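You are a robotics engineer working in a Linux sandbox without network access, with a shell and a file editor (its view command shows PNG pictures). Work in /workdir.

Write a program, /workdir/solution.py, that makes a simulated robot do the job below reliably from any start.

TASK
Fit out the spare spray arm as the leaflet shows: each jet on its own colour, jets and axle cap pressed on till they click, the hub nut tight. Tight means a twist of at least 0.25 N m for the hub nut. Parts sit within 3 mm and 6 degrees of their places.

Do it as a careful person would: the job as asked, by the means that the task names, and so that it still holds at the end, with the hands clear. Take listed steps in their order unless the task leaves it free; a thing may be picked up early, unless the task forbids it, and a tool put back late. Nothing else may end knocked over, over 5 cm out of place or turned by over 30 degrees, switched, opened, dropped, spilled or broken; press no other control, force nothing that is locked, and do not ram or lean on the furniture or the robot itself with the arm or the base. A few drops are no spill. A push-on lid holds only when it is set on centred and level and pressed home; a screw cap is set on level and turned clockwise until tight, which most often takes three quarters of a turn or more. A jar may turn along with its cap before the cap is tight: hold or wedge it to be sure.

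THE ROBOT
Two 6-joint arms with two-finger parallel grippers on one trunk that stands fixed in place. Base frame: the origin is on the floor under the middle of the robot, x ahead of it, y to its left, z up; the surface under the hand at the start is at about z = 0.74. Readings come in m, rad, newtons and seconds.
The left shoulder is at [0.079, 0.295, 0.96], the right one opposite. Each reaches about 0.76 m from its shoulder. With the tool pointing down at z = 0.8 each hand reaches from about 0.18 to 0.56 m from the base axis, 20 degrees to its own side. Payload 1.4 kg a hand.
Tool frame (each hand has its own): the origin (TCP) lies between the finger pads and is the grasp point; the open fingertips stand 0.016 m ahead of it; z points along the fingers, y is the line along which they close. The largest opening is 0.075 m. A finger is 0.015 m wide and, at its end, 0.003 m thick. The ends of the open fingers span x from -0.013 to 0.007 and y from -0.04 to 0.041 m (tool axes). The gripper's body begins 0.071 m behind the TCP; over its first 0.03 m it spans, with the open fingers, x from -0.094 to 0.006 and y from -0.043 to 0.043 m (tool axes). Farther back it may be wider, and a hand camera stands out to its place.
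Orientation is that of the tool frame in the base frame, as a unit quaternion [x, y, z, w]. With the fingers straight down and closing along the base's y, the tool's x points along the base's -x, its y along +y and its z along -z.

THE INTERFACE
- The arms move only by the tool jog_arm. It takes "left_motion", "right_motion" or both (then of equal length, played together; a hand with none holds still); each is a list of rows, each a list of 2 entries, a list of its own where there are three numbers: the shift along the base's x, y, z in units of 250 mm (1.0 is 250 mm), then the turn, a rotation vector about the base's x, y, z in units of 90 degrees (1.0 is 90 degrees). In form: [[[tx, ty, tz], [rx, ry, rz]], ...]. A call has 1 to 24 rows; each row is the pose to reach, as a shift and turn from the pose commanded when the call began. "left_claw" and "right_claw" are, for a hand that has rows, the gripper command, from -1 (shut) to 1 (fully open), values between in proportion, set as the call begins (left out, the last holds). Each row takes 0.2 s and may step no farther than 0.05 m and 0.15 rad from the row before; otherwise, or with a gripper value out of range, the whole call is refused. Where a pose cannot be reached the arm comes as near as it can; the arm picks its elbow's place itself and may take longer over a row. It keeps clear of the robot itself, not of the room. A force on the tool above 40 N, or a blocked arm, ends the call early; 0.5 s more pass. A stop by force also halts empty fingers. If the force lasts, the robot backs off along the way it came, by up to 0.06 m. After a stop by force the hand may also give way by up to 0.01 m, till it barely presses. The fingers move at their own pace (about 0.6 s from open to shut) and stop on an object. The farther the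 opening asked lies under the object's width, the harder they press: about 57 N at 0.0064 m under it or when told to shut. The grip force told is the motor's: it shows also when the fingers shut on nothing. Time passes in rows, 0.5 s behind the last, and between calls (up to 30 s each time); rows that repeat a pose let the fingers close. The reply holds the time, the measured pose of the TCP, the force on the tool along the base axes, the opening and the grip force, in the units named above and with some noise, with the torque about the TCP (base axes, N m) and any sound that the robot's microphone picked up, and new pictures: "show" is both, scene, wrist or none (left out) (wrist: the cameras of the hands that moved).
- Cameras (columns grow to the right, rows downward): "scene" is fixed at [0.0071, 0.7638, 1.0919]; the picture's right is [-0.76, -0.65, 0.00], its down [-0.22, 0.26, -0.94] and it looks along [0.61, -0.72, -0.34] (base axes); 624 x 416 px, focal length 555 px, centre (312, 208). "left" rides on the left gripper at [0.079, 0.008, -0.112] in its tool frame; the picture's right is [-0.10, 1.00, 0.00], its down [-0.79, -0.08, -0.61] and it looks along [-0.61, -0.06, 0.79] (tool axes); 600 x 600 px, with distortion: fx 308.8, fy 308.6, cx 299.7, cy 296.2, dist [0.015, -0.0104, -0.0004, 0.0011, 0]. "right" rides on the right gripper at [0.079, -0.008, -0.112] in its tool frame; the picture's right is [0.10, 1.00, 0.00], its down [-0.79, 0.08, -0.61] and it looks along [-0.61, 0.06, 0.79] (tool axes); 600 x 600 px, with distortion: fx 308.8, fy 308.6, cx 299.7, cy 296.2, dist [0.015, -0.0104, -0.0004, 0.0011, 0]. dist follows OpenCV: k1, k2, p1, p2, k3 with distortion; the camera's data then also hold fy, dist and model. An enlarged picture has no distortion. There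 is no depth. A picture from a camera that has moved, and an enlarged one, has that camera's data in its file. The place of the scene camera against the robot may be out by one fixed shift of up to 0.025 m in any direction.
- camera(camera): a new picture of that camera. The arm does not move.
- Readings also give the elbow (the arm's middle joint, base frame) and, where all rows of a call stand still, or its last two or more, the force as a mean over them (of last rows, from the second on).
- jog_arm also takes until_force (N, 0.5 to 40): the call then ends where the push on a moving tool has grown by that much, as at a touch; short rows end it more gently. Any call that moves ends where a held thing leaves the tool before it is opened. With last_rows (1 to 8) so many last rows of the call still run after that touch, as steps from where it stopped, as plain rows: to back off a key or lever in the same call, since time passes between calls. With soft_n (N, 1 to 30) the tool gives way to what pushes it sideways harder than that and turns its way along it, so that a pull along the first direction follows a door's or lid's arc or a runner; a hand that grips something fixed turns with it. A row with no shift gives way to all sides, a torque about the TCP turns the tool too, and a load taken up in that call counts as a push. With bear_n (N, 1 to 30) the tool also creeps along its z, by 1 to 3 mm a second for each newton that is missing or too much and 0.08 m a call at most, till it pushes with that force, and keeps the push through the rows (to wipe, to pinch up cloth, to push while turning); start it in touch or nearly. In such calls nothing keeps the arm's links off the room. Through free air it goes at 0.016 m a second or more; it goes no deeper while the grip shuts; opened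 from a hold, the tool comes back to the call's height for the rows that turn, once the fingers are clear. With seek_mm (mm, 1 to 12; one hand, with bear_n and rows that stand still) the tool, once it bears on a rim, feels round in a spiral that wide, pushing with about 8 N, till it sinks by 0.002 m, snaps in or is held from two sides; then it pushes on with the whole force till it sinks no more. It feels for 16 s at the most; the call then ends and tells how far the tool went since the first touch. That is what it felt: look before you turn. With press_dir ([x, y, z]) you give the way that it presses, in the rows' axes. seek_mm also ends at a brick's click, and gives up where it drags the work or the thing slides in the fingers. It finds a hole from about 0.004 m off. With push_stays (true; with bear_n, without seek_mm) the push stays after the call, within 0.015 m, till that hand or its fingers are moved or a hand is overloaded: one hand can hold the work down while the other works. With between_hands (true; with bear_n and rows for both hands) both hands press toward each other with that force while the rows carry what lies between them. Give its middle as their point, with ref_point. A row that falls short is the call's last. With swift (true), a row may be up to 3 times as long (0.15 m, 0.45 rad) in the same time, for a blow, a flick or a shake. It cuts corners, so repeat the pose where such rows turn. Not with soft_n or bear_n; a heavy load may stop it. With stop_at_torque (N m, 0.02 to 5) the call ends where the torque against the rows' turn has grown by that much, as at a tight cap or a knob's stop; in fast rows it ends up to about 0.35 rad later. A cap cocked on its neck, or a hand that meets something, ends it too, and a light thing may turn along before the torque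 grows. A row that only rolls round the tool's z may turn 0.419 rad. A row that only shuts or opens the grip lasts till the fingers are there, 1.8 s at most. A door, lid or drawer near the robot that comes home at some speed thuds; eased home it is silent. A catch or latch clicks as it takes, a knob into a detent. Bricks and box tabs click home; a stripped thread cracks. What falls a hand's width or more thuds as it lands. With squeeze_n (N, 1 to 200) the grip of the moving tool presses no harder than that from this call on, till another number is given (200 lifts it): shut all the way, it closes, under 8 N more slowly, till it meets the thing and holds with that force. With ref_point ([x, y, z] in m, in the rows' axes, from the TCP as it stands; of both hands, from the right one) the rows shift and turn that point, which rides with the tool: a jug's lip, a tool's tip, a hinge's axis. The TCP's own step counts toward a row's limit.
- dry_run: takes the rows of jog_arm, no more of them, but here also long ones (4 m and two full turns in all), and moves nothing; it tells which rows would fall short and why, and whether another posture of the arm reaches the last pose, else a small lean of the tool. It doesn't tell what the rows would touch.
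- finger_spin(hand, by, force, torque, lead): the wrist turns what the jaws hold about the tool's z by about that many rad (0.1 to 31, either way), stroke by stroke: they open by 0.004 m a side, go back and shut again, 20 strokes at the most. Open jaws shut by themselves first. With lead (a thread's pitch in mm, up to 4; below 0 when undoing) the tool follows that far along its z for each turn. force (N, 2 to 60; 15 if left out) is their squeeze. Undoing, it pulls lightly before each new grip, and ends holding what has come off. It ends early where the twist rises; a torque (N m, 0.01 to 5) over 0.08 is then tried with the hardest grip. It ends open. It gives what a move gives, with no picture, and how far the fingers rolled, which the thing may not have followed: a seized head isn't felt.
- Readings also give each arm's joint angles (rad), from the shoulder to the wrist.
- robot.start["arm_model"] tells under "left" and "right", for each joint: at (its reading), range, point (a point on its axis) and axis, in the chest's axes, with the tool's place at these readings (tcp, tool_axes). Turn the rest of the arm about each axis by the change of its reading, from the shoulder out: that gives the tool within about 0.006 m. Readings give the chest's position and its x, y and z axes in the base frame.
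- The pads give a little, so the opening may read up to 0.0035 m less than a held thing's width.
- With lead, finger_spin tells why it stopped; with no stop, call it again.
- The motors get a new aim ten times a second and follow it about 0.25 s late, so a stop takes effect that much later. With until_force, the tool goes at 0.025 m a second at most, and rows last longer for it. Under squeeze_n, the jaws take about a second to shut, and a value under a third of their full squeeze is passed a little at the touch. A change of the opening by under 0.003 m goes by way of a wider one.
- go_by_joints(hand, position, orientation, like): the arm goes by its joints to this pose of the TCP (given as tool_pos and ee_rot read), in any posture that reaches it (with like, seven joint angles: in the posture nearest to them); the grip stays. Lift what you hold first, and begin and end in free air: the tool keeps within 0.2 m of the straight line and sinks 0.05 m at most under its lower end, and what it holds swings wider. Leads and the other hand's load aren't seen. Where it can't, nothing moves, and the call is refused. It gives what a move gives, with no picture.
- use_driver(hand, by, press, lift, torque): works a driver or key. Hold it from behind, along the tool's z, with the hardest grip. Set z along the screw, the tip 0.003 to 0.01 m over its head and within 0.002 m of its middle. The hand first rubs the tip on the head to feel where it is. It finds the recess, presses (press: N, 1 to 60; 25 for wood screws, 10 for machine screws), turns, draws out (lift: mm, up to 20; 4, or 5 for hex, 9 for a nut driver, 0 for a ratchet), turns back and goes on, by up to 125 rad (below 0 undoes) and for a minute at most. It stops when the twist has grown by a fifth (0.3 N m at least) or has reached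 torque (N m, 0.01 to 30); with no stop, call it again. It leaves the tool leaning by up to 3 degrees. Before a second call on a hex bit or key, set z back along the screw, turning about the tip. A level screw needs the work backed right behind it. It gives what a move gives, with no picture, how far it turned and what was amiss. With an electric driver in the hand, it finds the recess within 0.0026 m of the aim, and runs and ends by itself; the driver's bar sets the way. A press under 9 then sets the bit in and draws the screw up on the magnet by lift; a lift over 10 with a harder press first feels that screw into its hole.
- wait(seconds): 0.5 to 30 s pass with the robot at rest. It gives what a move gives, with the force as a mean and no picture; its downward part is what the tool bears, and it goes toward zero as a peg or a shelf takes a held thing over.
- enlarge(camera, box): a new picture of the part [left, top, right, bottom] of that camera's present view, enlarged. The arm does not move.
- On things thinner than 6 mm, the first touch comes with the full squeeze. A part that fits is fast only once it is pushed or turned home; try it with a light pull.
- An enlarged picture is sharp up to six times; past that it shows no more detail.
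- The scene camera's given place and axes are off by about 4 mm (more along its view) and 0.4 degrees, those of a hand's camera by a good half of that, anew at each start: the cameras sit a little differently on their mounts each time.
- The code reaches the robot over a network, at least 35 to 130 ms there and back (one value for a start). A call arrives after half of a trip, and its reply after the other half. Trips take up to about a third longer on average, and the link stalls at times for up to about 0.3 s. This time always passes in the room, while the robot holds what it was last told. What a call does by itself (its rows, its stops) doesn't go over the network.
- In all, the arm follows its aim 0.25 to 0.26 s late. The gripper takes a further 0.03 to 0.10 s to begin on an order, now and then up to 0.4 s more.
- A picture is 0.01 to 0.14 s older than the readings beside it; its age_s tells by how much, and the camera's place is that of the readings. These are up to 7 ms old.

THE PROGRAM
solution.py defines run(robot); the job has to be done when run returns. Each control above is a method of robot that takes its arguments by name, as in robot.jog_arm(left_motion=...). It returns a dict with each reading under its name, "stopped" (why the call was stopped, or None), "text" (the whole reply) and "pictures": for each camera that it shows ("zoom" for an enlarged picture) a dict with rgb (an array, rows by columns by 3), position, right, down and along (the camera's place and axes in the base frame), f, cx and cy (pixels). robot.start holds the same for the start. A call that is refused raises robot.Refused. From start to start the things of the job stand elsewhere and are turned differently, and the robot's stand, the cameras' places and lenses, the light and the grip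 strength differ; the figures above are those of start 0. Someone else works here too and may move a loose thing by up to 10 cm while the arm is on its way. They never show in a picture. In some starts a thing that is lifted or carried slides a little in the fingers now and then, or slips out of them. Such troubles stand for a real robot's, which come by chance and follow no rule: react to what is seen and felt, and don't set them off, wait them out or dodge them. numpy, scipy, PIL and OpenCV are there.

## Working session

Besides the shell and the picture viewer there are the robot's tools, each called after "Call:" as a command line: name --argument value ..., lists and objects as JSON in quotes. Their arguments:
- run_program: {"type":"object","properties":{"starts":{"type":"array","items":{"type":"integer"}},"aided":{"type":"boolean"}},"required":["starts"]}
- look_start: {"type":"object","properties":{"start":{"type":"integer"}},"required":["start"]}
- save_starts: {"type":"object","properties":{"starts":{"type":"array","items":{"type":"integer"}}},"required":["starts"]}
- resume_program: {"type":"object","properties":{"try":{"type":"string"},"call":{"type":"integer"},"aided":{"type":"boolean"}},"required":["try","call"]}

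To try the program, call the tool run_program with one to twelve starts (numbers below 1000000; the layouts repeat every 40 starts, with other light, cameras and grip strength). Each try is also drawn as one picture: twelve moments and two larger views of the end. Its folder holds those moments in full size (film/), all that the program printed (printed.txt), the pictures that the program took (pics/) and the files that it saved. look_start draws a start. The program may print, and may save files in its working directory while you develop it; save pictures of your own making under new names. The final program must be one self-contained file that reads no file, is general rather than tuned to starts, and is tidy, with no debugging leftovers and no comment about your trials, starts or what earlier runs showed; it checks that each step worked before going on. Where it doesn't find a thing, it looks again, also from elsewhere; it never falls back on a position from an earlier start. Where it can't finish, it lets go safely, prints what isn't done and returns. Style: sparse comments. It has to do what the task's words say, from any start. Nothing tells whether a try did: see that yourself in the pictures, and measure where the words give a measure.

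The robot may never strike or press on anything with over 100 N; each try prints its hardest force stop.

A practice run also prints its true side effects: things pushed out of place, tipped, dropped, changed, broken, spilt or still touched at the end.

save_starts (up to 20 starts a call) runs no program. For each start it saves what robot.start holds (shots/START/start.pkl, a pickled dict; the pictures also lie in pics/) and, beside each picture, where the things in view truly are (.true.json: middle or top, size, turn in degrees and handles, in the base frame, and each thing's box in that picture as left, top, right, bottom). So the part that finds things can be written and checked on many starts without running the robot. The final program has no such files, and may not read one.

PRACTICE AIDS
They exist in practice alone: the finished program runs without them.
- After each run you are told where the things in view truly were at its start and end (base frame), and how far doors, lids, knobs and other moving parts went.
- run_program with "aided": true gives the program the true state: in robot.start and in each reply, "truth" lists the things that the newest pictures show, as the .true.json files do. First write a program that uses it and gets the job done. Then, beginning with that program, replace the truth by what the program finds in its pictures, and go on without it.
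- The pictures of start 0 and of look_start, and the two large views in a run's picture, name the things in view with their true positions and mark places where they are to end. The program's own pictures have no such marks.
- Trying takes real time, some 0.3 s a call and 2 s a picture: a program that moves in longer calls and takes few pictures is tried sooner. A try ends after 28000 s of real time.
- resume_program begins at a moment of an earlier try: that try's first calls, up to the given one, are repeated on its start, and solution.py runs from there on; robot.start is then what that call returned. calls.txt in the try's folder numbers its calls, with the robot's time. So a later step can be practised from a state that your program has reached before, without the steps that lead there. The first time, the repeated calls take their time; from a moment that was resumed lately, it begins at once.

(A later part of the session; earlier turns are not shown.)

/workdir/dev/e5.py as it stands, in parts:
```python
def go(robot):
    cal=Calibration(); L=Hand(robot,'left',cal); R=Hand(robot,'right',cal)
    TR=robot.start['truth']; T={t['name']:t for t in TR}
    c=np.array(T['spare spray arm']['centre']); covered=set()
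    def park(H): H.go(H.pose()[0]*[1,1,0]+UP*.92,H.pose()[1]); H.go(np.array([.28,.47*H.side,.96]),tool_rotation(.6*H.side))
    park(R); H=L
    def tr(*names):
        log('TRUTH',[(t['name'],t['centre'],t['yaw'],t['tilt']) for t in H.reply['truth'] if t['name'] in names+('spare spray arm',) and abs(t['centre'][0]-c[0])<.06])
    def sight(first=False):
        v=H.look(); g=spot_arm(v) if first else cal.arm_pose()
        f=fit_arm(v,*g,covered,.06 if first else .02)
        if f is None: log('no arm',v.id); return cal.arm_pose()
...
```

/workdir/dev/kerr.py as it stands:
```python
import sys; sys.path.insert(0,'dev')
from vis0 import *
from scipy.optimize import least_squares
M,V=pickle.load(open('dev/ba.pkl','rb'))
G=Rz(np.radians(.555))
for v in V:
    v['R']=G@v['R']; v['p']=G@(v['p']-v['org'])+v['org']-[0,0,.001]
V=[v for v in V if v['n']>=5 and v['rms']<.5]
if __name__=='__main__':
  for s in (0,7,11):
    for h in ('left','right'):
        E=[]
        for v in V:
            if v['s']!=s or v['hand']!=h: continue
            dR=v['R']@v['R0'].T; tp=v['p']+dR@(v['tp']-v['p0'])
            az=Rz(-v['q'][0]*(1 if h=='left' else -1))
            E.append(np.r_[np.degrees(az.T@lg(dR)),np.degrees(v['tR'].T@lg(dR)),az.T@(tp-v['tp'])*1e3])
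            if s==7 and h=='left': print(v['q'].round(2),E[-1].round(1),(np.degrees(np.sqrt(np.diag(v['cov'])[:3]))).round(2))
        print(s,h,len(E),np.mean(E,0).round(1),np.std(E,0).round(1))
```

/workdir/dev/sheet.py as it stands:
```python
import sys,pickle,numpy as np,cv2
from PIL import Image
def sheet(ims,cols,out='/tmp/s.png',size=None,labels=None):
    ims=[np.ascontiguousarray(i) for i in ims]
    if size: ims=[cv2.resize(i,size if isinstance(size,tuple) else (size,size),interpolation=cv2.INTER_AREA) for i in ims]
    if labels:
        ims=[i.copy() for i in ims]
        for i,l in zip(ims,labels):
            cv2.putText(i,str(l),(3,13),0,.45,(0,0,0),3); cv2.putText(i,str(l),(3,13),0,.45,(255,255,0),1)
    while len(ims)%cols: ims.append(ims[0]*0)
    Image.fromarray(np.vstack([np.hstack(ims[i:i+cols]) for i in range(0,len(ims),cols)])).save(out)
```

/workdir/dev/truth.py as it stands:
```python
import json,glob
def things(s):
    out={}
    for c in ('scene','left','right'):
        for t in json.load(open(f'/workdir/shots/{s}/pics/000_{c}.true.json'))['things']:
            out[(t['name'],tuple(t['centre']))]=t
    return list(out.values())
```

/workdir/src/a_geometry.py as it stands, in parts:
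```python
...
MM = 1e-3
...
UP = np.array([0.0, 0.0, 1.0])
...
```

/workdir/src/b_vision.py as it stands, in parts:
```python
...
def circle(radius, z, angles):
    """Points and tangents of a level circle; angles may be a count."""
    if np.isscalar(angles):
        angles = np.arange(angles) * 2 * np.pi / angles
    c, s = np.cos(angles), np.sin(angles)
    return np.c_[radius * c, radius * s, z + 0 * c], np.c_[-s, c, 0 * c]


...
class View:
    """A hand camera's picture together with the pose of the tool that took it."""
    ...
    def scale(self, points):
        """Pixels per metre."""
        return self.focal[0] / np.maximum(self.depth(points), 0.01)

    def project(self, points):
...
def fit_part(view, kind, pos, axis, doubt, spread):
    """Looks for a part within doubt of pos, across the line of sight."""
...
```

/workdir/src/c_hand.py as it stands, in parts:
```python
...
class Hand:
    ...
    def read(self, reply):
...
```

```bash
cd /workdir && grep -v '^    ' runs/009_start8/log.txt | sed -e "s/spare spray arm/arm/" | awk '/^FOOT/{n++; if(n%2==0 && $0!~/heard/) next} {print}' | cut -c1-330 | head -78
```

```text
shift [-1.2  1.1 -1.6]
arm 4 279 1.0 [373.4 -23.6 740. ] [ 0.01 -0.02  0.26] [373.4 -23.6   4.5]
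arm 5 192 0.95 [371.1 -25.6 740.4] [-0.07 -0.03 -1.23] [371.3 -24.7 -18.2]
arm 6 260 1.0 [371.6 -23.2 740.1] [-0.02  0.15 -0.33] [371.6 -23.6  -7.3]
PART seal 0.0 7 [314.8 279.4 750.6] [ 1.2 -0.9 -1.4] 0.85
held 8 [-1.2  0.  16.1] [-1.7  0.4 14.8] [ 0.59 -0.12  0.  ] 0.71
arm 9 100 0.79 [371.  -23.9 740.4] [-0.16 -0.05 -0.75] [371.3 -23.8 -10.6]
FOOT seal [-0.1  0.4 63.8] lag [-0.   0.4  1.6] [-0.3  0.3  1.5] []
FOOT seal [-0.6  0.4 60.5] lag [-0.8  0.7  2.3] [-0.1  1.6  1.5] []
FOOT seal [ 0.2 -0.2 55.9] lag [-0.7  0.4  1.7] [-2.4  3.1  1.6] []
FOOT seal [-0.2 -0.3 52. ] lag [-1.   0.2  1.8] [-3.4  3.8  0.8] []
FOOT seal [ 0.5 -0.1 48.8] lag [-0.4  0.4  2.6] [-0.7  0.7  1.2] []
FOOT seal [ 0.7 -0.1 40.6] lag [-0.2  0.4  2.4] [-0.8  0.6  1.8] []
FOOT seal [ 1.2 -0.4 33.5] lag [0.3 0.1 3.3] [-0.2  1.2  1.9] []
FOOT seal [ 1.1 -0.9 24.1] lag [ 0.2 -0.4  1.9] [ 0.4 -0.9  1.7] []
FOOT seal [ 1.2 -0.3 21.9] lag [0.3 0.1 7.7] [ 0.   0.5 11.1] []
TRUTH [('arm', [0.373, -0.021, 0.766], -90.0, 0), ('hub seal', [0.373, -0.022, 0.767], -135.0, 0)]
TRUTH [('arm', [0.373, -0.021, 0.766], -90.0, 0), ('hub seal', [0.373, -0.022, 0.763], -135.0, 0)]
PART bush 0.0 12 [388.1 327.5 744.3] [ 1.8 -1.6  0.3] 0.82
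held 13 [-0.2 -0.  20.2] [-0.4  0.4 21. ] [ 0.03 -0.18  0.  ] 0.74
arm 14 99 0.74 [371.8 -23.5 740.2] [-0.06  0.11 -0.52] [371.7 -23.8 -10.7]
FOOT bush [-0.7  1.  59.9] lag [-0.7  0.9 -0.3] [-6.9  7.1 -0.3] []
FOOT bush [-0.4 -0.1 57.6] lag [-0.8  0.5  1.4] [-0.7  0.4  2.1] []
FOOT bush [-0.  -0.  54.2] lag [-0.6  0.4  2. ] [ 0.1 -0.5  1.1] []
FOOT bush [-0.4  0.2 49.5] lag [-0.9  0.6  1.3] [-6.   6.5  0.3] []
FOOT bush [-0.1 -0.5 43.9] lag [-0.7 -0.   1.7] [-0.2  0.6  1.4] []
FOOT bush [-0.1 -0.2 35.5] lag [-0.7  0.2  1.3] [-0.2  0.8  1.8] []
FOOT bush [-0.3 -0.6 28.1] lag [-0.9 -0.2  1.9] [0.  0.3 1.8] []
FOOT bush [-0.2  0.1 25.4] lag [-0.7  0.5  7.2] [ 4.2 -5.7 11. ] []
TRUTH [('arm', [0.373, -0.021, 0.766], -90.0, 0), ('bearing bush', [0.373, -0.022, 0.772], -101.0, 0)]
TRUTH [('arm', [0.373, -0.021, 0.766], -90.0, 0), ('bearing bush', [0.373, -0.022, 0.772], -101.0, 0)]
PART nut 0.0 17 [460.7 288.8 741.8] [ 2.  -1.4 -2.2] 0.57
held 18 [ 0.2  0.  20. ] [-0.7  0.1 21.2] [ 0.13 -2.19  0.  ] 0.69
arm 19 100 0.78 [371.8 -24.9 741.1] [-0.17  0.05 -0.71] [371.9 -24.2 -11.1]
FOOT nut [-0.2  0.4 62.6] lag [-0.4  0.5  2.4] [-0.4  1.   2.1] []
FOOT nut [-0.7  0.4 58.2] lag [-1.5  1.   2. ] [-9.2  9.4 -0.7] []
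FOOT nut [-0.5 -0.9 54.3] lag [-2.  -0.2  2.2] [ 3.6 -4.4  0.4] []
FOOT nut [-0.1 -0.4 51.7] lag [-1.8 -0.1  3.5] [-0.7  0.3  1.8] []
FOOT nut [ 0.6 -0.2 45.3] lag [-1.1  0.1  3.1] [-1.1  0.8  2. ] []
FOOT nut [ 0.9 -0.5 41.9] lag [-0.8 -0.2  7.7] [ 4.1 -6.7 10.9] []
TRUTH [('arm', [0.373, -0.022, 0.767], -90.0, 0), ('hub nut', [0.373, -0.022, 0.796], -80.0, 0)]
['clock: 140.7', 'left_tool_pos: [0.3809, -0.0373, 0.8082]', 'left_contact_force: [3.2, -2.9, 2.5]', 'left_moment: [-0.19, 0.01, -0.01]', 'left_finger_gap: 0.0348', 'left_grasp_force: 20.7', 'fingers rolled: 1.798', 'strokes: 5', 'stopped: the arm has no room for the strokes']
TRUTH [('arm', [0.396, -0.033, 0.767], -119.0, 1), ('hub nut', [0.397, -0.033, 0.795], 180.0, 1)]
['clock: 158.7', 'left_tool_pos: [0.3786, -0.0369, 0.808]', 'left_contact_force: [1.4, -0.2, -0.4]', 'left_mean force: [0.54, -0.94, -0.58]', 'left_moment: [-0.01, 0.02, 0.0]', 'left_finger_gap: 0.0', 'left_grasp_force: 26.5', 'fingers rolled: 0.0', 'strokes: 0', 'stopped: the grip shut on nothing']
TRUTH [('arm', [0.405, -0.033, 0.766], -119.0, 0), ('hub nut', [0.405, -0.033, 0.795], -179.0, 0)]
['clock: 160.8', 'left_tool_pos: [0.3786, -0.0369, 0.8081]', 'left_contact_force: [0.6, -0.4, 0.6]', 'left_mean force: [0.4, -0.99, -0.46]', 'left_moment: [0.01, 0.03, 0.01]', 'left_finger_gap: 0.0', 'left_grasp_force: 25.8', 'fingers rolled: 0.0', 'strokes: 0', 'stopped: the jaws are shut, and hold nothing']
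TRUTH [('arm', [0.405, -0.033, 0.766], -119.0, 0), ('hub nut', [0.405, -0.033, 0.795], -179.0, 0)]
['clock: 162.9', 'left_tool_pos: [0.3787, -0.0369, 0.8081]', 'left_contact_force: [0.5, -0.6, -0.5]', 'left_mean force: [0.63, -0.75, -0.37]', 'left_moment: [0.01, -0.01, 0.01]', 'left_finger_gap: 0.0', 'left_grasp_force: 26.2', 'fingers rolled: 0.0', 'strokes: 0', 'stopped: the jaws are shut, and hold nothing']
TRUTH [('arm', [0.405, -0.033, 0.766], -119.0, 0), ('hub nut', [0.405, -0.033, 0.795], -179.0, 0)]
['clock: 165.0', 'left_tool_pos: [0.3787, -0.0369, 0.8082]', 'left_contact_force: [-0.1, -1.2, 0.3]', 'left_mean force: [0.45, -0.69, -0.33]', 'left_moment: [0.02, -0.03, 0.02]', 'left_finger_gap: 0.0', 'left_grasp_force: 25.9', 'fingers rolled: 0.0', 'strokes: 0', 'stopped: the jaws are shut, and hold nothing']
TRUTH [('arm', [0.405, -0.033, 0.766], -119.0, 0), ('hub nut', [0.405, -0.033, 0.795], -179.0, 0)]
['clock: 167.1', 'left_tool_pos: [0.3787, -0.0369, 0.8082]', 'left_contact_force: [0.2, -1.3, -1.1]', 'left_mean force: [0.43, -0.89, -0.41]', 'left_moment: [0.02, 0.01, 0.03]', 'left_finger_gap: 0.0', 'left_grasp_force: 26.0', 'fingers rolled: 0.0', 'strokes: 0', 'stopped: the jaws are shut, and hold nothing']
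TRUTH [('arm', [0.405, -0.033, 0.766], -119.0, 0), ('hub nut', [0.405, -0.033, 0.795], -179.0, 0)]
['clock: 169.3', 'left_tool_pos: [0.3787, -0.0369, 0.8082]', 'left_contact_force: [-0.5, -0.9, 0.5]', 'left_mean force: [0.39, -0.68, -0.41]', 'left_moment: [0.02, 0.03, 0.03]', 'left_finger_gap: 0.0', 'left_grasp_force: 25.6', 'fingers rolled: 0.0', 'strokes: 0', 'stopped: the jaws are shut, and hold nothing']
TRUTH [('arm', [0.405, -0.033, 0.766], -119.0, 0), ('hub nut', [0.405, -0.033, 0.795], -179.0, 0)]
['clock: 171.4', 'left_tool_pos: [0.3787, -0.0369, 0.8083]', 'left_contact_force: [0.6, -1.5, -1.3]', 'left_mean force: [0.61, -0.67, -0.58]', 'left_moment: [0.04, -0.01, -0.02]', 'left_finger_gap: 0.0', 'left_grasp_force: 26.1', 'fingers rolled: 0.0', 'strokes: 0', 'stopped: the jaws are shut, and hold nothing']
TRUTH [('arm', [0.405, -0.033, 0.766], -119.0, 0), ('hub nut', [0.405, -0.033, 0.795], -179.0, 0)]
TRUTH [('arm', [0.405, -0.033, 0.766], -119.0, 0), ('hub nut', [0.405, -0.033, 0.795], -179.0, 0)]
shift [-3.2  1.2  6.5]
arm 24 177 0.63 [395.  -28.8 739.8] [ -0.01  -0.28 -29.29] [ 394.7  -28.9 -511.2]
arm 25 176 0.63 [394.1 -28.6 740. ] [ -0.01  -0.13 -29.29] [ 394.   -28.6 -511.2]
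arm 26 177 0.63 [393.1 -27.9 740. ] [ -0.02  -0.06 -29.12] [ 393.4  -28.3 -509.3]
PART washer 0.0 27 [ 428.8 -343.8  752. ] [12.4  6.5 -0. ] 0.06
held 28 [-1.   0.  15.5] [ 0.7 -1.8 16.2] [-0.05 -0.47  0.  ] 0.23
arm 29 208 0.65 [390.  -29.2 740.1] [ -0.06  -0.11 -28.29] [ 390.5  -29.  -494.7]
FOOT washer [ 28.4 -48.3  88.3] lag [0. 0. 0.] [ 3.1  2.1 -1.3] []
FOOT washer [ 28.4 -48.3  88.3] lag [0. 0. 0.] [ 3.2  1.9 -0.7] []
FOOT washer [ 28.3 -48.3  88.3] lag [0. 0. 0.] [ 3.8  1.2 -0.4] []
FOOT washer [ 28.3 -48.3  88.3] lag [0. 0. 0.] [ 2.4  1.4 -1.2] []
FOOT washer [ 28.3 -48.3  88.4] lag [0. 0. 0.] [ 2.   0.7 -1.5] []
FOOT washer [ 28.3 -48.3  88.4] lag [0. 0. 0.] [ 2.5  1.  -0.3] []
FOOT washer [ 28.3 -48.3  88.4] lag [0. 0. 0.] [ 2.5 -0.1 -0.9] []
FOOT washer [ 28.3 -48.3  88.4] lag [0. 0. 0.] [ 1.6  0.7 -0.7] []
FOOT washer [ 28.3 -48.3  88.4] lag [0. 0. 0.] [ 2.1  1.2 -1.1] []
FOOT washer [ 28.3 -48.4  88.5] lag [0. 0. 0.] [ 1.8  1.  -1.6] []
FOOT washer [ 28.3 -48.4  88.5] lag [0. 0. 0.] [ 1.7  0.6 -0.8] []
FOOT washer [ 28.3 -48.4  88.5] lag [0. 0. 0.] [ 1.5  1.  -0.8] []
FOOT washer [ 28.3 -48.4  88.5] lag [0. 0. 0.] [ 1.4  0.6 -0.4] []
```

```bash
cd /workdir && echo START7; grep -n 'PART nut' runs/009_start7/log.txt; awk '/PART nut/{f=1} f' runs/009_start7/log.txt | awk '/TRUTH/{g=1} g' | sed -e "s/spare spray arm/arm/; s/  */ /g" | cut -c1-260 | head -34; echo START30; grep -v '^FOOT' runs/009_start30/log.txt | sed -e "s/spare spray arm/arm/; s/  */ /g" | cut -c1-260 | head -24
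```

```text
START7
117:PART nut 0.0 17 [419.2 427.1 743.4] [ 2.7  1.4 -0.6] 0.56
TRUTH [('arm', [0.444, 0.049, 0.766], -90.0, 0), ('hub nut', [0.443, 0.051, 0.802], 143.0, 2)]
 l 111.2 n 1 true [433.3 46. 811.3] lag [-0.3 -0.2 3.8] [-0.3 0.1 -0.1] F [-4.7 3.2 4.8] M [-0.04 0. 0.04] gap 40.7 56.9 
 l 113.7 n 9 true [436.6 45.2 811.8] lag [ 2.9 -1. 4.7] [-0.2 -0.9 0.3] F [ 6.8 -5.7 7.2] M [-0.09 0.14 0.06] gap 40.7 57.2 {'stop_at_torque': 0.4} 
TRUTH [('arm', [0.444, 0.049, 0.766], -90.0, 0), ('hub nut', [0.448, 0.051, 0.802], 83.0, 3)]
STROKE 0 None [-0.09 0.14 0.06] [ 6.8 -5.7 7.2] [436.6 45.2 811.8]
 l 115.6 n 1 true [437.2 45.3 813.3] lag [ 3.5 -0.9 6.3] [-0.2 -1.2 0.4] F [-1.2 0.5 0.3] M [-0.02 -0.03 -0.01] gap 55.7 0.1 
 l 120.1 n 18 true [432.7 47. 809.6] lag [-0.6 1.5 -1.7] [ 0.3 0.1 -0.4] F [10.7 -5.3 -1.6] M [ 0. 0.06 -0.02] gap 55.7 0.1 
 l 121.3 n 1 true [434.3 45.8 812.7] lag [1. 0.3 1.4] [-0.1 -0.1 -0.2] F [-8.1 4.5 2.1] M [0.02 0.01 0.02] gap 0.0 43.1 
 l 125.6 n 18 true [438.6 47.6 809.9] lag [4.8 1.4 2.8] [ 0.3 -1.4 0.4] F [ 6.9 -4.7 4.2] M [-0.02 0.02 0.08] gap 0.0 43.6 {'stop_at_torque': 0.4} 
TRUTH [('arm', [0.443, 0.051, 0.766], -90.0, 0), ('hub nut', [0.477, 0.139, 0.761], 101.0, 90)]
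STROKE 1 None [-0.02 0.02 0.08] [ 6.9 -4.7 4.2] [438.6 47.6 809.9]
 l 127.3 n 1 true [441.4 48.2 811.7] lag [7.6 2. 4.8] [ 0.4 -2.3 0.3] F [ 5.6 -4.1 3.2] M [0.05 0.15 0.02] gap 56.4 0.1 
 l 131.5 n 18 true [432.9 46.7 809.2] lag [-0.4 1.2 -2.1] [ 0.6 0.2 -0.5] F [10.1 -4.9 -1.5] M [ 0.09 -0.01 -0.06] gap 56.4 0.0 
 l 132.8 n 1 true [432.4 46.9 809.1] lag [-0.9 1.4 -2.2] [ 0.5 0. -0.3] F [ 7.2 -3.4 -1.4] M [ 0.03 0.01 -0.03] gap 0.0 42.9 
 l 137.0 n 18 true [432.8 46.6 806.3] lag [-0.9 0.4 -1. ] [-0.1 0.3 0.3] F [ 8.3 -6. -0.6] M [0.05 0.02 0.08] gap 0.0 43.7 {'stop_at_torque': 0.4} 
TRUTH [('arm', [0.419, 0.053, 0.766], -92.0, 0), ('hub nut', [0.477, 0.139, 0.761], 101.0, 90)]
STROKE 2 None [0.05 0.02 0.08] [ 8.3 -6. -0.6] [432.8 46.6 806.3]
 l 138.3 n 1 true [435.3 45.8 808.2] lag [ 1.5 -0.4 1. ] [ 0. -0.4 0.3] F [-4.5 3.6 0.1] M [-0.02 -0.06 0. ] gap 55.9 0.1 
 l 142.6 n 18 true [432.4 46.9 810.2] lag [-0.9 1.4 -1.2] [ 0.5 0.3 -0.4] F [ 1.5 -0.8 -0.3] M [ 0.05 -0.01 0. ] gap 55.9 0.1 
 l 143.8 n 1 true [432.2 47. 809.7] lag [-1.1 1.5 -1.6] [ 0.5 0.2 -0.3] F [ 4.5 -3.4 -0.9] M [0.03 0. 0. ] gap 0.0 43.6 
 l 148.1 n 18 true [432.4 46.8 806.1] lag [-1.3 0.6 -1.2] [-0.2 0.2 0.3] F [ 7.4 -6.5 -1.6] M [-0.03 0.07 0.11] gap 0.0 43.9 {'stop_at_torque': 0.4} 
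TRUTH [('arm', [0.402, 0.054, 0.766], -93.0, 0), ('hub nut', [0.477, 0.139, 0.761], 101.0, 90)]
STROKE 3 None [-0.03 0.07 0.11] [ 7.4 -6.5 -1.6] [432.4 46.8 806.1]
 l 149.3 n 1 true [434.4 45.7 808.5] lag [ 0.7 -0.5 1.3] [-0.2 -0.1 0.3] F [-5.2 4.8 1.3] M [-0.03 -0.03 -0.02] gap 56.4 0.0 
 l 153.6 n 18 true [432.4 46.5 809.9] lag [-0.9 1. -1.4] [ 0.5 0.2 -0.3] F [ 7.7 -5.1 -0.7] M [-0.03 0.02 -0.06] gap 56.4 0.2 
 l 154.8 n 1 true [431.7 46.8 809.4] lag [-1.6 1.3 -1.9] [ 0.3 0.1 -0.1] F [ 6.2 -2.8 -0.4] M [ 0.03 -0.02 -0.03] gap 0.0 39.8 
 l 159.1 n 18 true [432.7 46.9 805.8] lag [-1.1 0.6 -1.5] [0. 0.3 0.5] F [ 7.6 -6. -0.7] M [-0.04 0.08 0.04] gap 0.0 40.0 {'stop_at_torque': 0.4} 
TRUTH [('arm', [0.402, 0.054, 0.766], -93.0, 0), ('hub nut', [0.477, 0.139, 0.761], 101.0, 90)]
STROKE 4 None [-0.04 0.08 0.04] [ 7.6 -6. -0.7] [432.7 46.9 805.8]
 l 160.4 n 1 true [433.6 46.7 806.2] lag [-0.1 0.5 -1. ] [-0.1 -0.1 0.1] F [ 2.8 -2.5 -0.3] M [ 0.03 -0.04 0.05] gap 56.0 0.1 
 l 164.6 n 18 true [433. 46.8 810.1] lag [-0.3 1.3 -1.2] [ 0.5 0.2 -0.4] F [ 9.8 -5.4 -1.3] M [ 0.01 0.04 -0.11] gap 56.0 0.1 
 l 165.7 n 1 true [432.7 47.3 809.2] lag [-0.6 1.8 -2.1] [ 0.3 0.1 -0.3] F [-0.4 -0.1 -0.7] M [ 0.08 0.02 -0.05] gap 0.0 32.8 
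 l 170.0 n 18 true [432.9 47.4 805.2] lag [-0.9 1.2 -2.1] [0.2 0.4 0.5] F [ 7.7 -6.1 -0.9] M [-0.04 0.06 0.06] gap 0.0 32.8 {'stop_at_torque': 0.4} 
TRUTH [('arm', [0.4, 0.054, 0.766], -93.0, 0), ('hub nut', [0.477, 0.139, 0.761], 101.0, 90)]
START30
 r 1.0 n 2 true [ 253.9 -465.7 921.1] lag [-0.7 -0.6 1.1] [-0. -0. -0.1] F [-0.5 0.6 2.2] M [0.06 0.06 0. ] gap 75.0 0.1 
 r 2.5 n 5 true [ 279.3 -470.5 959.6] lag [-0.7 -0.5 -0.4] [-0.1 0.2 0.3] F [-4.2 3.5 -1.6] M [-0.01 -0.03 0.07] gap 75.0 0.1 
 l 4.1 n 5 true [400. 199.4 948.9] lag [ 0. -0.6 -1.1] [-0.1 -0.2 0.3] F [-7.1 2.4 -2.5] M [ 0.01 -0.06 0.04] gap 75.0 0.0 
 l 5.6 n 4 true [419.4 299.4 900.7] lag [-0.7 -0.6 0.7] [-0. -0. 0.3] F [-1.3 0.4 1.4] M [0.03 0.03 0.08] gap 75.0 0.0 
shift [-1.2 -0.6 2.8]
 l 8.4 n 12 true [512.3 35. 906.7] lag [-22.7 67.3 0.4] [-0.9 3.4 -0.4] F [-2.7 2.2 0.5] M [-0.06 -0.02 -0.02] gap 75.0 0.0 ["left hand out of reach, approached as far as the arm can: row 10 (row 10: the arm can't take that pose from this posture; short by 0.0
arm 4 280 1.0 [522.4 -93.2 740.1] [-0.02 -0.11 3.45] [522.3 -93.2 60.1]
 l 9.5 n 6 true [505.2 20.5 879. ] lag [-29.3 83.9 22.9] [ 3.6 9.9 25.8] F [ 1.7 -0.8 -2.6] M [0.02 0.04 0.04] gap 75.0 0.0 ["left hand out of reach, approached as far as the arm can: row 2 (row 2: the arm can't take that pose from this posture; short by 0.009
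no arm 5
 l 10.4 n 2 true [507.9 24.6 869.7] lag [ -8.4 -13.5 35.3] [-0.3 -6.1 0.8] F [-1.6 0.9 -0.1] M [ 0.04 -0.08 0.02] gap 75.0 0.0 ["left hand out of reach, approached as far as the arm can: row 1 (row 1: the arm can't take that pose from this posture; short by 0.
no arm 6
 l 12.6 n 7 true [459.2 204.8 849.7] lag [-2. -1.1 -2.5] [0.1 0.5 0.4] F [ 6. -2.6 -0.8] M [0.04 0.03 0.07] gap 56.0 0.1 
 l 13.8 n 3 true [455.7 205.6 787.4] lag [-0.8 -1.4 1.5] [0. 0.1 0.3] F [-1. -0.4 4.1] M [0.04 0.09 0.06] gap 56.0 0.0 
PART seal 35.0 7 [483. 206. 752.4] [21.8 0.1 0.4] 0.11
 l 15.3 n 4 true [476.1 205.7 770.7] lag [-2. -1.6 0.5] [0.1 0.5 0.3] F [-3.8 0.1 3.6] M [0.02 0.09 0.08] gap 56.0 0.1 
 l 16.0 n 1 true [477.3 206.9 769. ] lag [-2. -1.1 -0.2] [0.1 0.5 0.3] F [-4.7 -0.4 1.8] M [0.01 0.05 0.09] gap 56.0 0.0 
 l 17.2 n 1 true [478.6 207.2 769.1] lag [-0.7 -0.8 -0.1] [0.3 0.3 0. ] F [ 1. -0.8 1.7] M [0.02 0.01 0.04] gap 0.0 39.1 
 l 18.6 n 4 true [480.9 206.1 846.2] lag [-0. -1.5 -1.4] [ 0.3 0.4 -0.1] F [-0.3 -0.7 -3.3] M [ 0.01 -0.1 0. ] gap 0.0 39.6 
 l 21.3 n 11 true [518.9 -92. 850.8] lag [ 0.9 -2.5 4.4] [-0.1 -0.3 0.2] F [ 1.3 -0.2 1.6] M [ 0.02 -0.04 0.04] gap 0.0 39.7 
 l 22.1 n 1 true [515.2 -87.5 825.6] lag [-2.4 1.7 -4.5] [0.5 0.4 0. ] F [ 6.4 -5.5 1.2] M [0.04 0.03 0.04] gap 0.0 39.9 
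held 8 [ 4.7 0. 17. ] [ 6.6 -0.3 17.8] [ 0.91 -0.32 -0.62] 0.15
no arm 9
 l 23.3 n 2 true [520. -92.6 823.6] lag [ 1.1 -2.2 3.3] [-0.9 -0.2 -0.4] F [-8.7 7.9 -0.2] M [-0.05 -0.02 0.02] gap 0.0 39.7 
 l 24.0 n 1 true [517.7 -89.7 817.1] lag [-0.3 -0.8 -1.6] [-0.2 0.5 -0.4] F [ 7. -7.2 -0.6] M [-0.01 0.03 0.03] gap 0.0 39.7 
```

```bash
cd /workdir && cat > dev/vw.py <<'E'
import sys,pickle,cv2,numpy as np
sys.path.insert(0,'/workdir/dev')
from sheet import sheet
def load(run): return pickle.load(open(f'/workdir/runs/{run}/views.pkl','rb'))
def img(v): return cv2.imdecode(v['pic']['rgb'],1)
if __name__=='__main__':
    cols=int(sys.argv[1]); size=int(sys.argv[2]); ims=[];labs=[]
    for a in sys.argv[3:]:
        run,ids=a.split(':'); V=load(run)
        for i in ids.split(','):
            for j in (range(int(i.split('-')[0]),int(i.split('-')[1])+1) if '-' in i else [int(i)]):
                if j<len(V): ims.append(img(V[j])); labs.append(f"{run.split('start')[1]}:{j}")
    sheet(ims,cols,size=size,labels=labs)
E
python3 dev/vw.py 4 380 009_start8:7,8,9,11,12,13,16,17,18,19,20 009_start7:20
```

```text
(no output)
```

View /tmp/s.png

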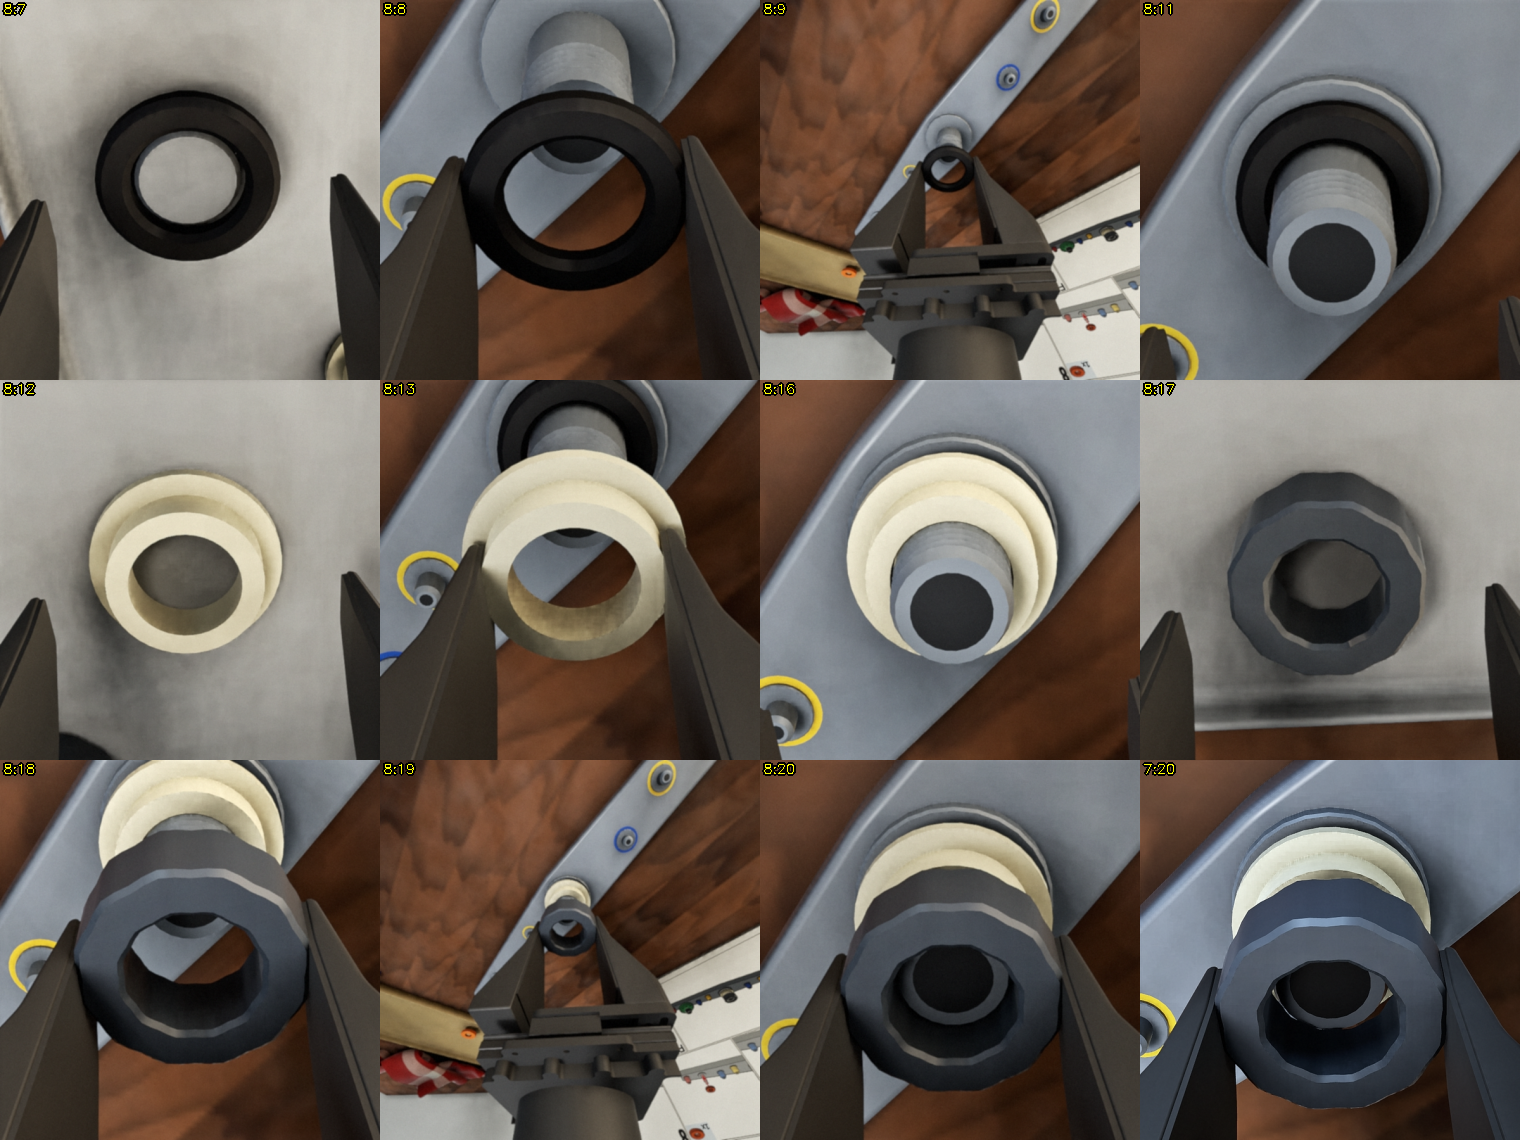

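```bash
cd /workdir && cat > dev/lib.py <<'E'
import sys,glob,pickle
sys.path.insert(0,'/workdir/dev')
for _f in sorted(glob.glob('/workdir/src/*.py')): exec(compile(open(_f).read(),_f,'exec'))
from sheet import sheet
from truth import things
np.set_printoptions(precision=2, suppress=True, linewidth=200)
def mm(v): return np.round(np.asarray(v)*1e3,1)
_C={}
def load(run):
    if run not in _C: _C[run]=pickle.load(open(f'/workdir/runs/{run}/views.pkl','rb'))
    return _C[run]
def view(run,i):
    d=load(run)[i]; v=View({**d['pic'],'rgb':cv2.imdecode(d['pic']['rgb'],1)},d['tool'],d['mount'],d['gap']); v.d=d; return v
def draw(v,fits,crop=None):
    im=v.rgb.astype(np.uint8).copy()
    for f in fits:
        for p,a,s in zip(v.project(f.points),f.agrees,f.shown):
            cv2.circle(im,tuple(np.round(p*8).astype(int).tolist()),10,(0,255,0) if a else (255,0,0) if s else (0,128,255),-1,cv2.LINE_AA,3)
    return im
E
cat > /tmp/o.py <<'E'
import sys; sys.path.insert(0,'/workdir/dev')
from lib import *
ims=[]
for run,i,kind,p in (('009_start8',7,'seal',[314.8,279.4,752]),('009_start8',12,'bush',[388.1,327.5,744]),('009_start8',17,'nut',[460.7,288.8,744])):
    v=view(run,i); f=fit_part(v,kind,np.array(p)*MM,UP,.004,[.005]*3+[.02,.02,.002]); im=draw(v,[f]); n=len(im); print(im.shape,v.scale(f.pos)*MM); ims.append(cv2.resize(im[n//6:-n//6,n//6:-n//6],(n,n)))
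for run,i,kind,h in (('009_start8',8,'seal',[-1.7,.4,14.8]),('009_start8',13,'bush',[-.4,.4,21]),('009_start8',18,'nut',[-.7,0,21])):
    v=view(run,i); p,r=v.tool; f=fit_part(v,kind,p+r@h*MM,UP,.004,[.05,.05,1e-4]+[.003]*3); v.rgb=255*(v.rgb/255)**.7; ims.append(draw(v,[f]))
sheet(ims,3,size=520)
E
python3 /tmp/o.py; cat dev/prof.py | head -70
```

```text
(600, 600, 3) 7.130233662877634
(600, 600, 3) 6.826212429608518
(600, 600, 3) 7.020811440385943
import sys; sys.path.insert(0,'dev')
from kerr import *
from scipy.ndimage import gaussian_filter1d
from sheet import sheet
def calib(h):
    W=[v for v in V if v['s']==0 and v['hand']==h]; sd=1 if h=='left' else -1
    def model(x,q,R0c,p0c):
        p0,R0=fk(q,sd); Rc=R0.T@R0c; pc=R0.T@(p0c-p0); p,R=fk(q+x[:6],sd)
        return p+R@(pc+x[9:12])+x[12:],R@rv(x[6:9])@Rc
    Wt=[np.linalg.cholesky(np.linalg.inv(v['cov']*4+np.diag([.002]*3+[.0007]*3)**2)).T for v in W]
    def res(x):
        o=[x/np.array([.05]*6+[.004]*3+[.003]*3+[.01]*3)]
        for v,w in zip(W,Wt):
            p,R=model(x,v['q'],v['R0'],v['p0']); o.append(w@np.r_[lg(R@v['R'].T),p-v['p']])
        return np.concatenate(o)
    x=least_squares(res,np.zeros(15),x_scale=.01,loss='soft_l1').x
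    return lambda l,v:model(x,l['q'],v.R0,v.p0)
C={h:calib(h) for h in ('left','right')}
L=pickle.load(open('runs/004_start0/log.pkl','rb')); L5=pickle.load(open('runs/005_start0/log.pkl','rb'))
items=[('seal',L[10],(.454,.278,.752),[(18.8,0),(20,1.2),(20,4.8),(18.8,6),(13,6),(12,4.8),(12,0)]),
('bush',L[12],(.445,.418,.74),[(22,0),(22,3),(17,3),(17,12),(12,12),(12,0)]),
('nut',L[14],(.316,.276,.74),[(20.8,0),(20.8,16),(19.8,17),(12.8,17),(12,16),(12,0)]),
('jet',L[16],(.373,.116,.74),[(8,0),(8,9),(6.8,13),(4.8,16),(1.9,16),(1.9,12)]),
('washer',L[22],(.529,-.318,.752),[(13,0),(13,5),(5.3,5),(5.3,0)]),
('disc',L[24],(.473,-.385,.744),[(28,0),(28,8),(20,11.5),(10,13.7),(5.3,14),(5.3,0)]),
('cap',L5[72],(.717,-.402,.74),[(11,0),(11,11),(8.7,15),(0,15)]),
('hub',L5[59],(.515,-.021,.756),[(22,0),(22,3),(11,3),(11,35),(9.8,37.2),(7.8,37.2),(7.8,0)]),
('axle',L5[68],(.515,-.021-.157,.756),[(11,0),(11,2),(4.5,2),(4.5,21),(3.3,22),(3.3,29.5),(2.5,30.5),(0,30.5)]),
('stub',L5[47],(.515,-.021+.195,.756),[(8,0),(8,1.2),(3.8,1.2),(3.8,9),(2.8,10.2),(1.8,10.2),(1.8,5)])]
def edges(P,c,n=48):
    d=np.hypot(*c[:2]); f0=np.arctan2(c[1],c[0]); th=(np.arange(n)+.5)*2*np.pi/n; T=np.diff(P,axis=0); nr,nz=T[:,1],-T[:,0]
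    front=np.vstack([np.zeros(n,bool),nr[:,None]*(d*np.cos(th)-P[:-1,:1])+(nz*(c[2]-P[:-1,1]))[:,None]>0,np.zeros(n,bool)])
    E=[]
    for i in range(len(P)):
        sharp=i in(0,len(P)-1) or T[i]@T[i-1]/np.linalg.norm(T[i])/np.linalg.norm(T[i-1])<.75
        for a in th[(front[i]^front[i+1])|(front[i]&sharp)]:
            if P[i,0]>1e-3 and i<len(P)-1: E.append((i,a+f0,0))
    for i in range(len(P)-1):
        if nr[i]>2e-3:
            k=(P[i,0]-nz[i]*(c[2]-P[i,1])/nr[i])/d
            if abs(k)<1: E+=[(i+t,f0+s*np.arccos(k),1) for s in(1,-1) for t in (.2,.4,.6,.8)]
    E=np.array(E); X=pts(P,E); w=c-X; w/=np.linalg.norm(w,axis=1)[:,None]; Y=X[:,None]+w[:,None]*np.arange(.001,.05,.001)[:,None]
    r=np.hypot(Y[...,0],Y[...,1]); Q=P[P[:,0].argmax():][::-1]; top=np.minimum(*[np.interp(r+e,Q[:,0]+np.arange(len(Q))*1e-7,Q[:,1],left=-1,right=-1) for e in(-3e-4,3e-4)])
    return E[~(Y[...,2]<top-3e-4).any(1)]
def pts(P,E):
    r=np.interp(E[:,0],np.arange(len(P)),P[:,0]); z=np.interp(E[:,0],np.arange(len(P)),P[:,1]); return np.c_[r*np.cos(E[:,1]),r*np.sin(E[:,1]),z]
ims=[]
for name,l,o,P in items:
    v=View(l['pic']); v.p,v.R=C[l['hand']](l,v); P=np.array(P)/1e3; P0=P.copy(); o0=o=np.array(o); f=np.log(v.rgb.astype(np.float32)+12); R=np.zeros(3)
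    for it,reach in enumerate((30,8,6,4,3,2)):
        E=edges(P,v.p-o); u=v.proj(pts(P,E)@rv(R).T+o); t=v.proj(pts(P,E+np.c_[E[:,2],1-E[:,2],0*E[:,2]]*.01)@rv(R).T+o)-u; n=np.c_[t[:,1],-t[:,0]]; n/=np.linalg.norm(n,axis=1)[:,None]
        s=np.arange(-reach-2,reach+2.01,.5); g=(u[:,None]+s[None,:,None]*n[:,None]).astype(np.float32)
        m=np.linalg.norm(gaussian_filter1d(cv2.remap(f,g[...,0],g[...,1],cv2.INTER_LINEAR),2 if it else 4,axis=1,order=1)*2,axis=2)
        if it==0:
            G=np.stack(np.meshgrid(*[np.arange(-21,22)]*2),-1).reshape(-1,2); sh=G[np.sqrt(m)[np.arange(len(u)),np.round((G@n.T-s[0])*2).astype(int)].sum(1).argmax()]
            o=o+v.R@np.r_[sh/v.f*((o-v.p)@v.R[:,2]),0]; continue
        b=m[:,4:-4].argmax(1)+4; I=np.arange(len(u)); y0,y1,y2=m[I,b-1],m[I,b],m[I,b+1]; okk=(y1>.04)&(y1>y0)&(y1>y2); U=u+n*(s[b]+np.clip(.25*(y0-y2)/np.minimum(y0-2*y1+y2,-1e-6),-.5,.5))[:,None]
        def res(x):
            Q=x[6:].reshape(-1,2); dP=np.diff(P0,axis=0); dQ=np.diff(Q,axis=0)
            return np.r_[((v.proj(pts(Q,E)@rv(x[3:6]).T+x[:3])-U)*n).sum(1)*okk/.5,(Q-P0).ravel()/(.001 if it>1 else .0002),dQ[dP==0]/1e-5,(Q[0,1])/1e-5,(Q[:,0].max()-P0[:,0].max())/(1e-3 if name in('hub','axle','stub') else 2e-5),x[3:6]/.003,(x[:3]-o0)/[.003,.003,.0005]]
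        x=least_squares(res,np.r_[o,R,P.ravel()],x_scale=.001,loss='soft_l1').x; o,R,P=x[:3],x[3:6],x[6:].reshape(-1,2)
    print(name,((o-o0)*1e3).round(1),np.degrees(R).round(1),(P*1e3).round(1).tolist())
    im=v.rgb.copy()
    for k in v.proj(pts(P,E)@rv(R).T+o): cv2.circle(im,tuple(np.round(k).astype(int)),1,(255,0,255),-1)
    c=u.mean(0); w=int(np.ptp(u,axis=0).max()*1.3); ims.append(cv2.resize(cv2.getRectSubPix(im,(w,w),tuple(c)),(280,280))[::-1,::-1])
sheet(ims,5)
```

View /tmp/s.png

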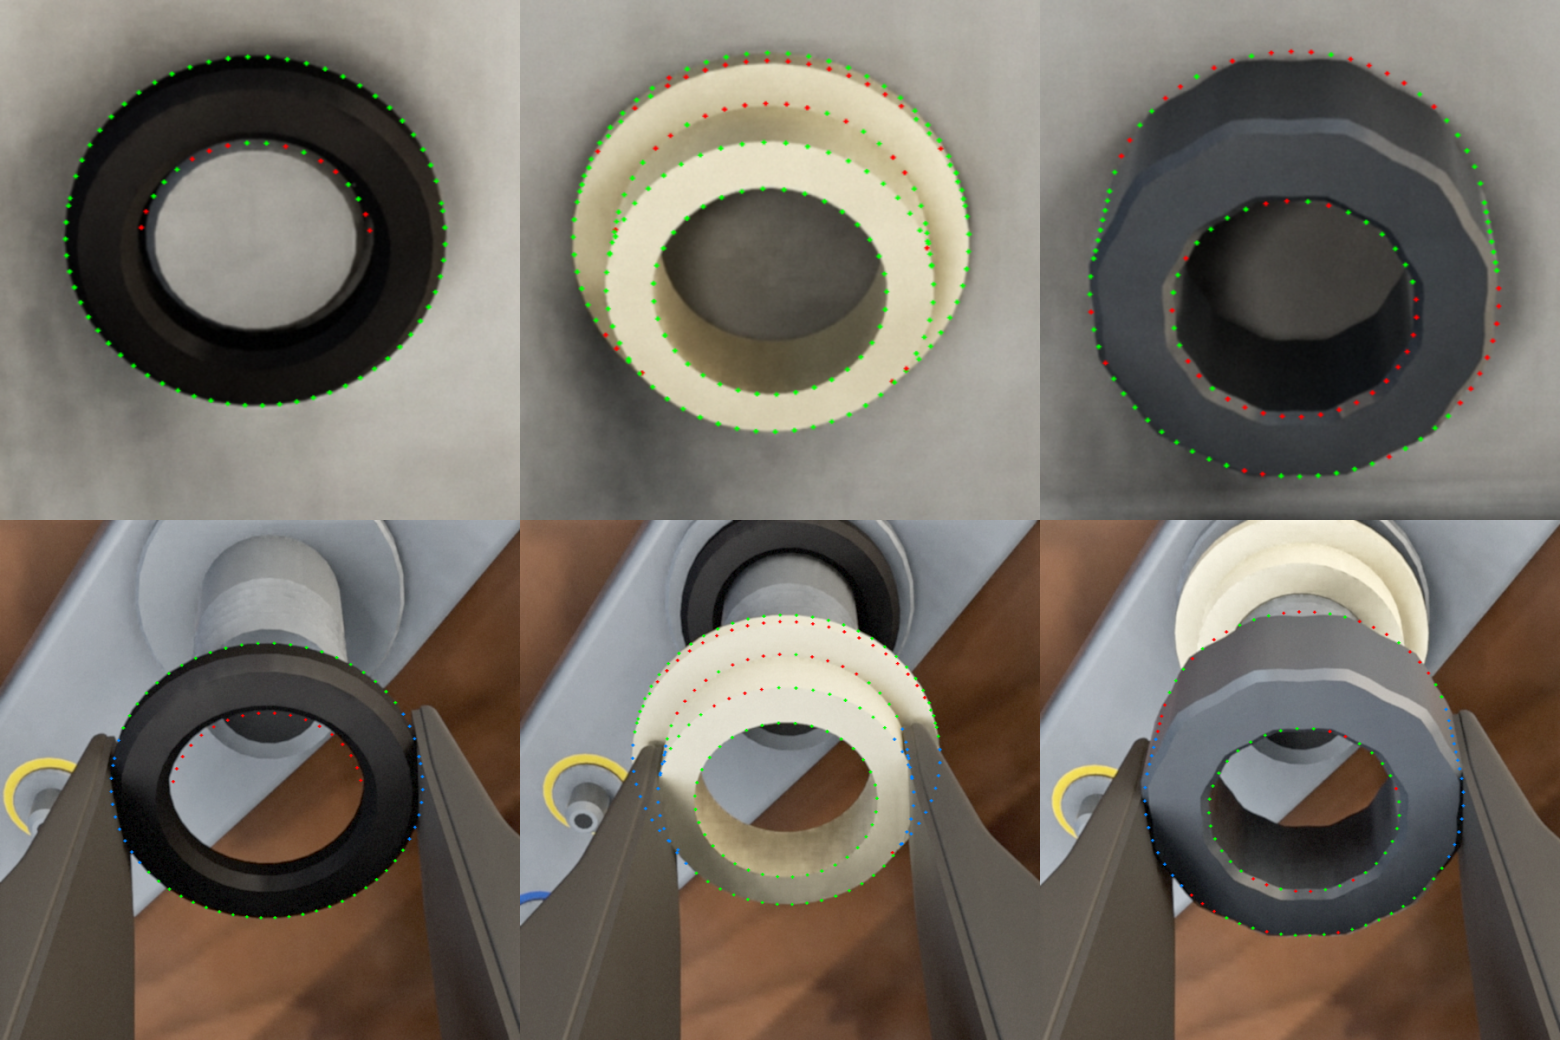

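```bash
cd /workdir && grep -v '^    ' runs/009_start7/log.txt | awk '/PART nut/{f=1} f||/^arm|^held|^shift/' | head -26 | cut -c1-150
```

```text
shift [-0.5  1.4 -0.1]
arm 4 280 1.0 [437.  47. 740.] [-0.   -0.06  0.67] [436.9  47.   11.6]
arm 5 186 0.93 [433.4  44.6 740.6] [-0.09 -0.13 -1.52] [433.3  45.7 -23.2]
arm 6 254 1.0 [432.8  45.  739.7] [ 0.05  0.01 -0.74] [433.5  45.1 -12.5]
held 8 [-0.7 -0.  15.6] [-0.8  0.2 15.1] [-0.13 -0.23 -0.  ] 0.71
arm 9 236 0.91 [433.2  44.5 740.1] [-0.09  0.36 -0.57] [433.5  44.9  -9. ]
held 13 [-0.5 -0.  20.6] [-0.6  0.2 20.3] [-0.25 -0.69 -0.  ] 0.78
arm 14 238 0.89 [433.2  44.3 740.2] [-0.06  0.25 -0.5 ] [433.5  44.7  -8.7]
PART nut 0.0 17 [419.2 427.1 743.4] [ 2.7  1.4 -0.6] 0.56
held 18 [-1.8  0.  20.3] [-1.5 -0.1 21. ] [ 0.57 -1.73  0.01] 0.72
arm 19 218 0.84 [433.9  45.3 739.8] [-0.03 -0.05 -0.38] [433.7  44.9  -7.8]
FOOT nut [ 0.4 -1.5 63.8] lag [ 0.4 -1.3  1.6] [-2.3  1.3 -0.1] []
FOOT nut [-0.8  0.3 61.2] lag [-0.4 -0.4  0.9] [ 2.4 -1.3  0.9] []
FOOT nut [-0.3  0.1 59.5] lag [-0.4 -0.5  1.3] [ 0.8 -0.3  2.6] []
FOOT nut [-0.  -0.2 57.9] lag [-0.3 -0.7  1.7] [-2.2  1.6  0.5] []
FOOT nut [ 0.2  0.2 55.9] lag [-0.  -0.4  1.7] [ 4.6 -3.2  0.3] []
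FOOT nut [-0.1  0.4 53.6] lag [-0.2 -0.2  1.3] [ 2.2 -1.7  0.6] []
FOOT nut [ 0.1 -0.  52.1] lag [-0.  -0.6  1.9] [1.  0.2 2.3] []
FOOT nut [ 0.1  0.2 51.1] lag [-0.  -0.4  2.9] [ 8.  -5.3  5. ] []
FOOT nut [-0.2  0.1 50.4] lag [-0.3 -0.5  4.2] [ 0.3 -0.9  5.6] []
FOOT nut [-0.1  0.4 49.7] lag [-0.2 -0.3  5.5] [ 3.4 -2.1  9.3] []
FOOT nut [-0.1  0.5 49.6] lag [-0.2 -0.2  7.3] [ 6.7 -5.  11. ] []
TRUTH [('spare spray arm', [0.444, 0.049, 0.766], -90.0, 0), ('hub nut', [0.443, 0.051, 0.802], 143.0, 2)]
TRUTH [('spare spray arm', [0.444, 0.049, 0.766], -90.0, 0), ('hub nut', [0.448, 0.051, 0.802], 83.0, 3)]
STROKE 0 None [-0.09  0.14  0.06] [ 6.8 -5.7  7.2] [436.6  45.2 811.8]
TRUTH [('spare spray arm', [0.443, 0.051, 0.766], -90.0, 0), ('hub nut', [0.477, 0.139, 0.761], 101.0, 90)]
```

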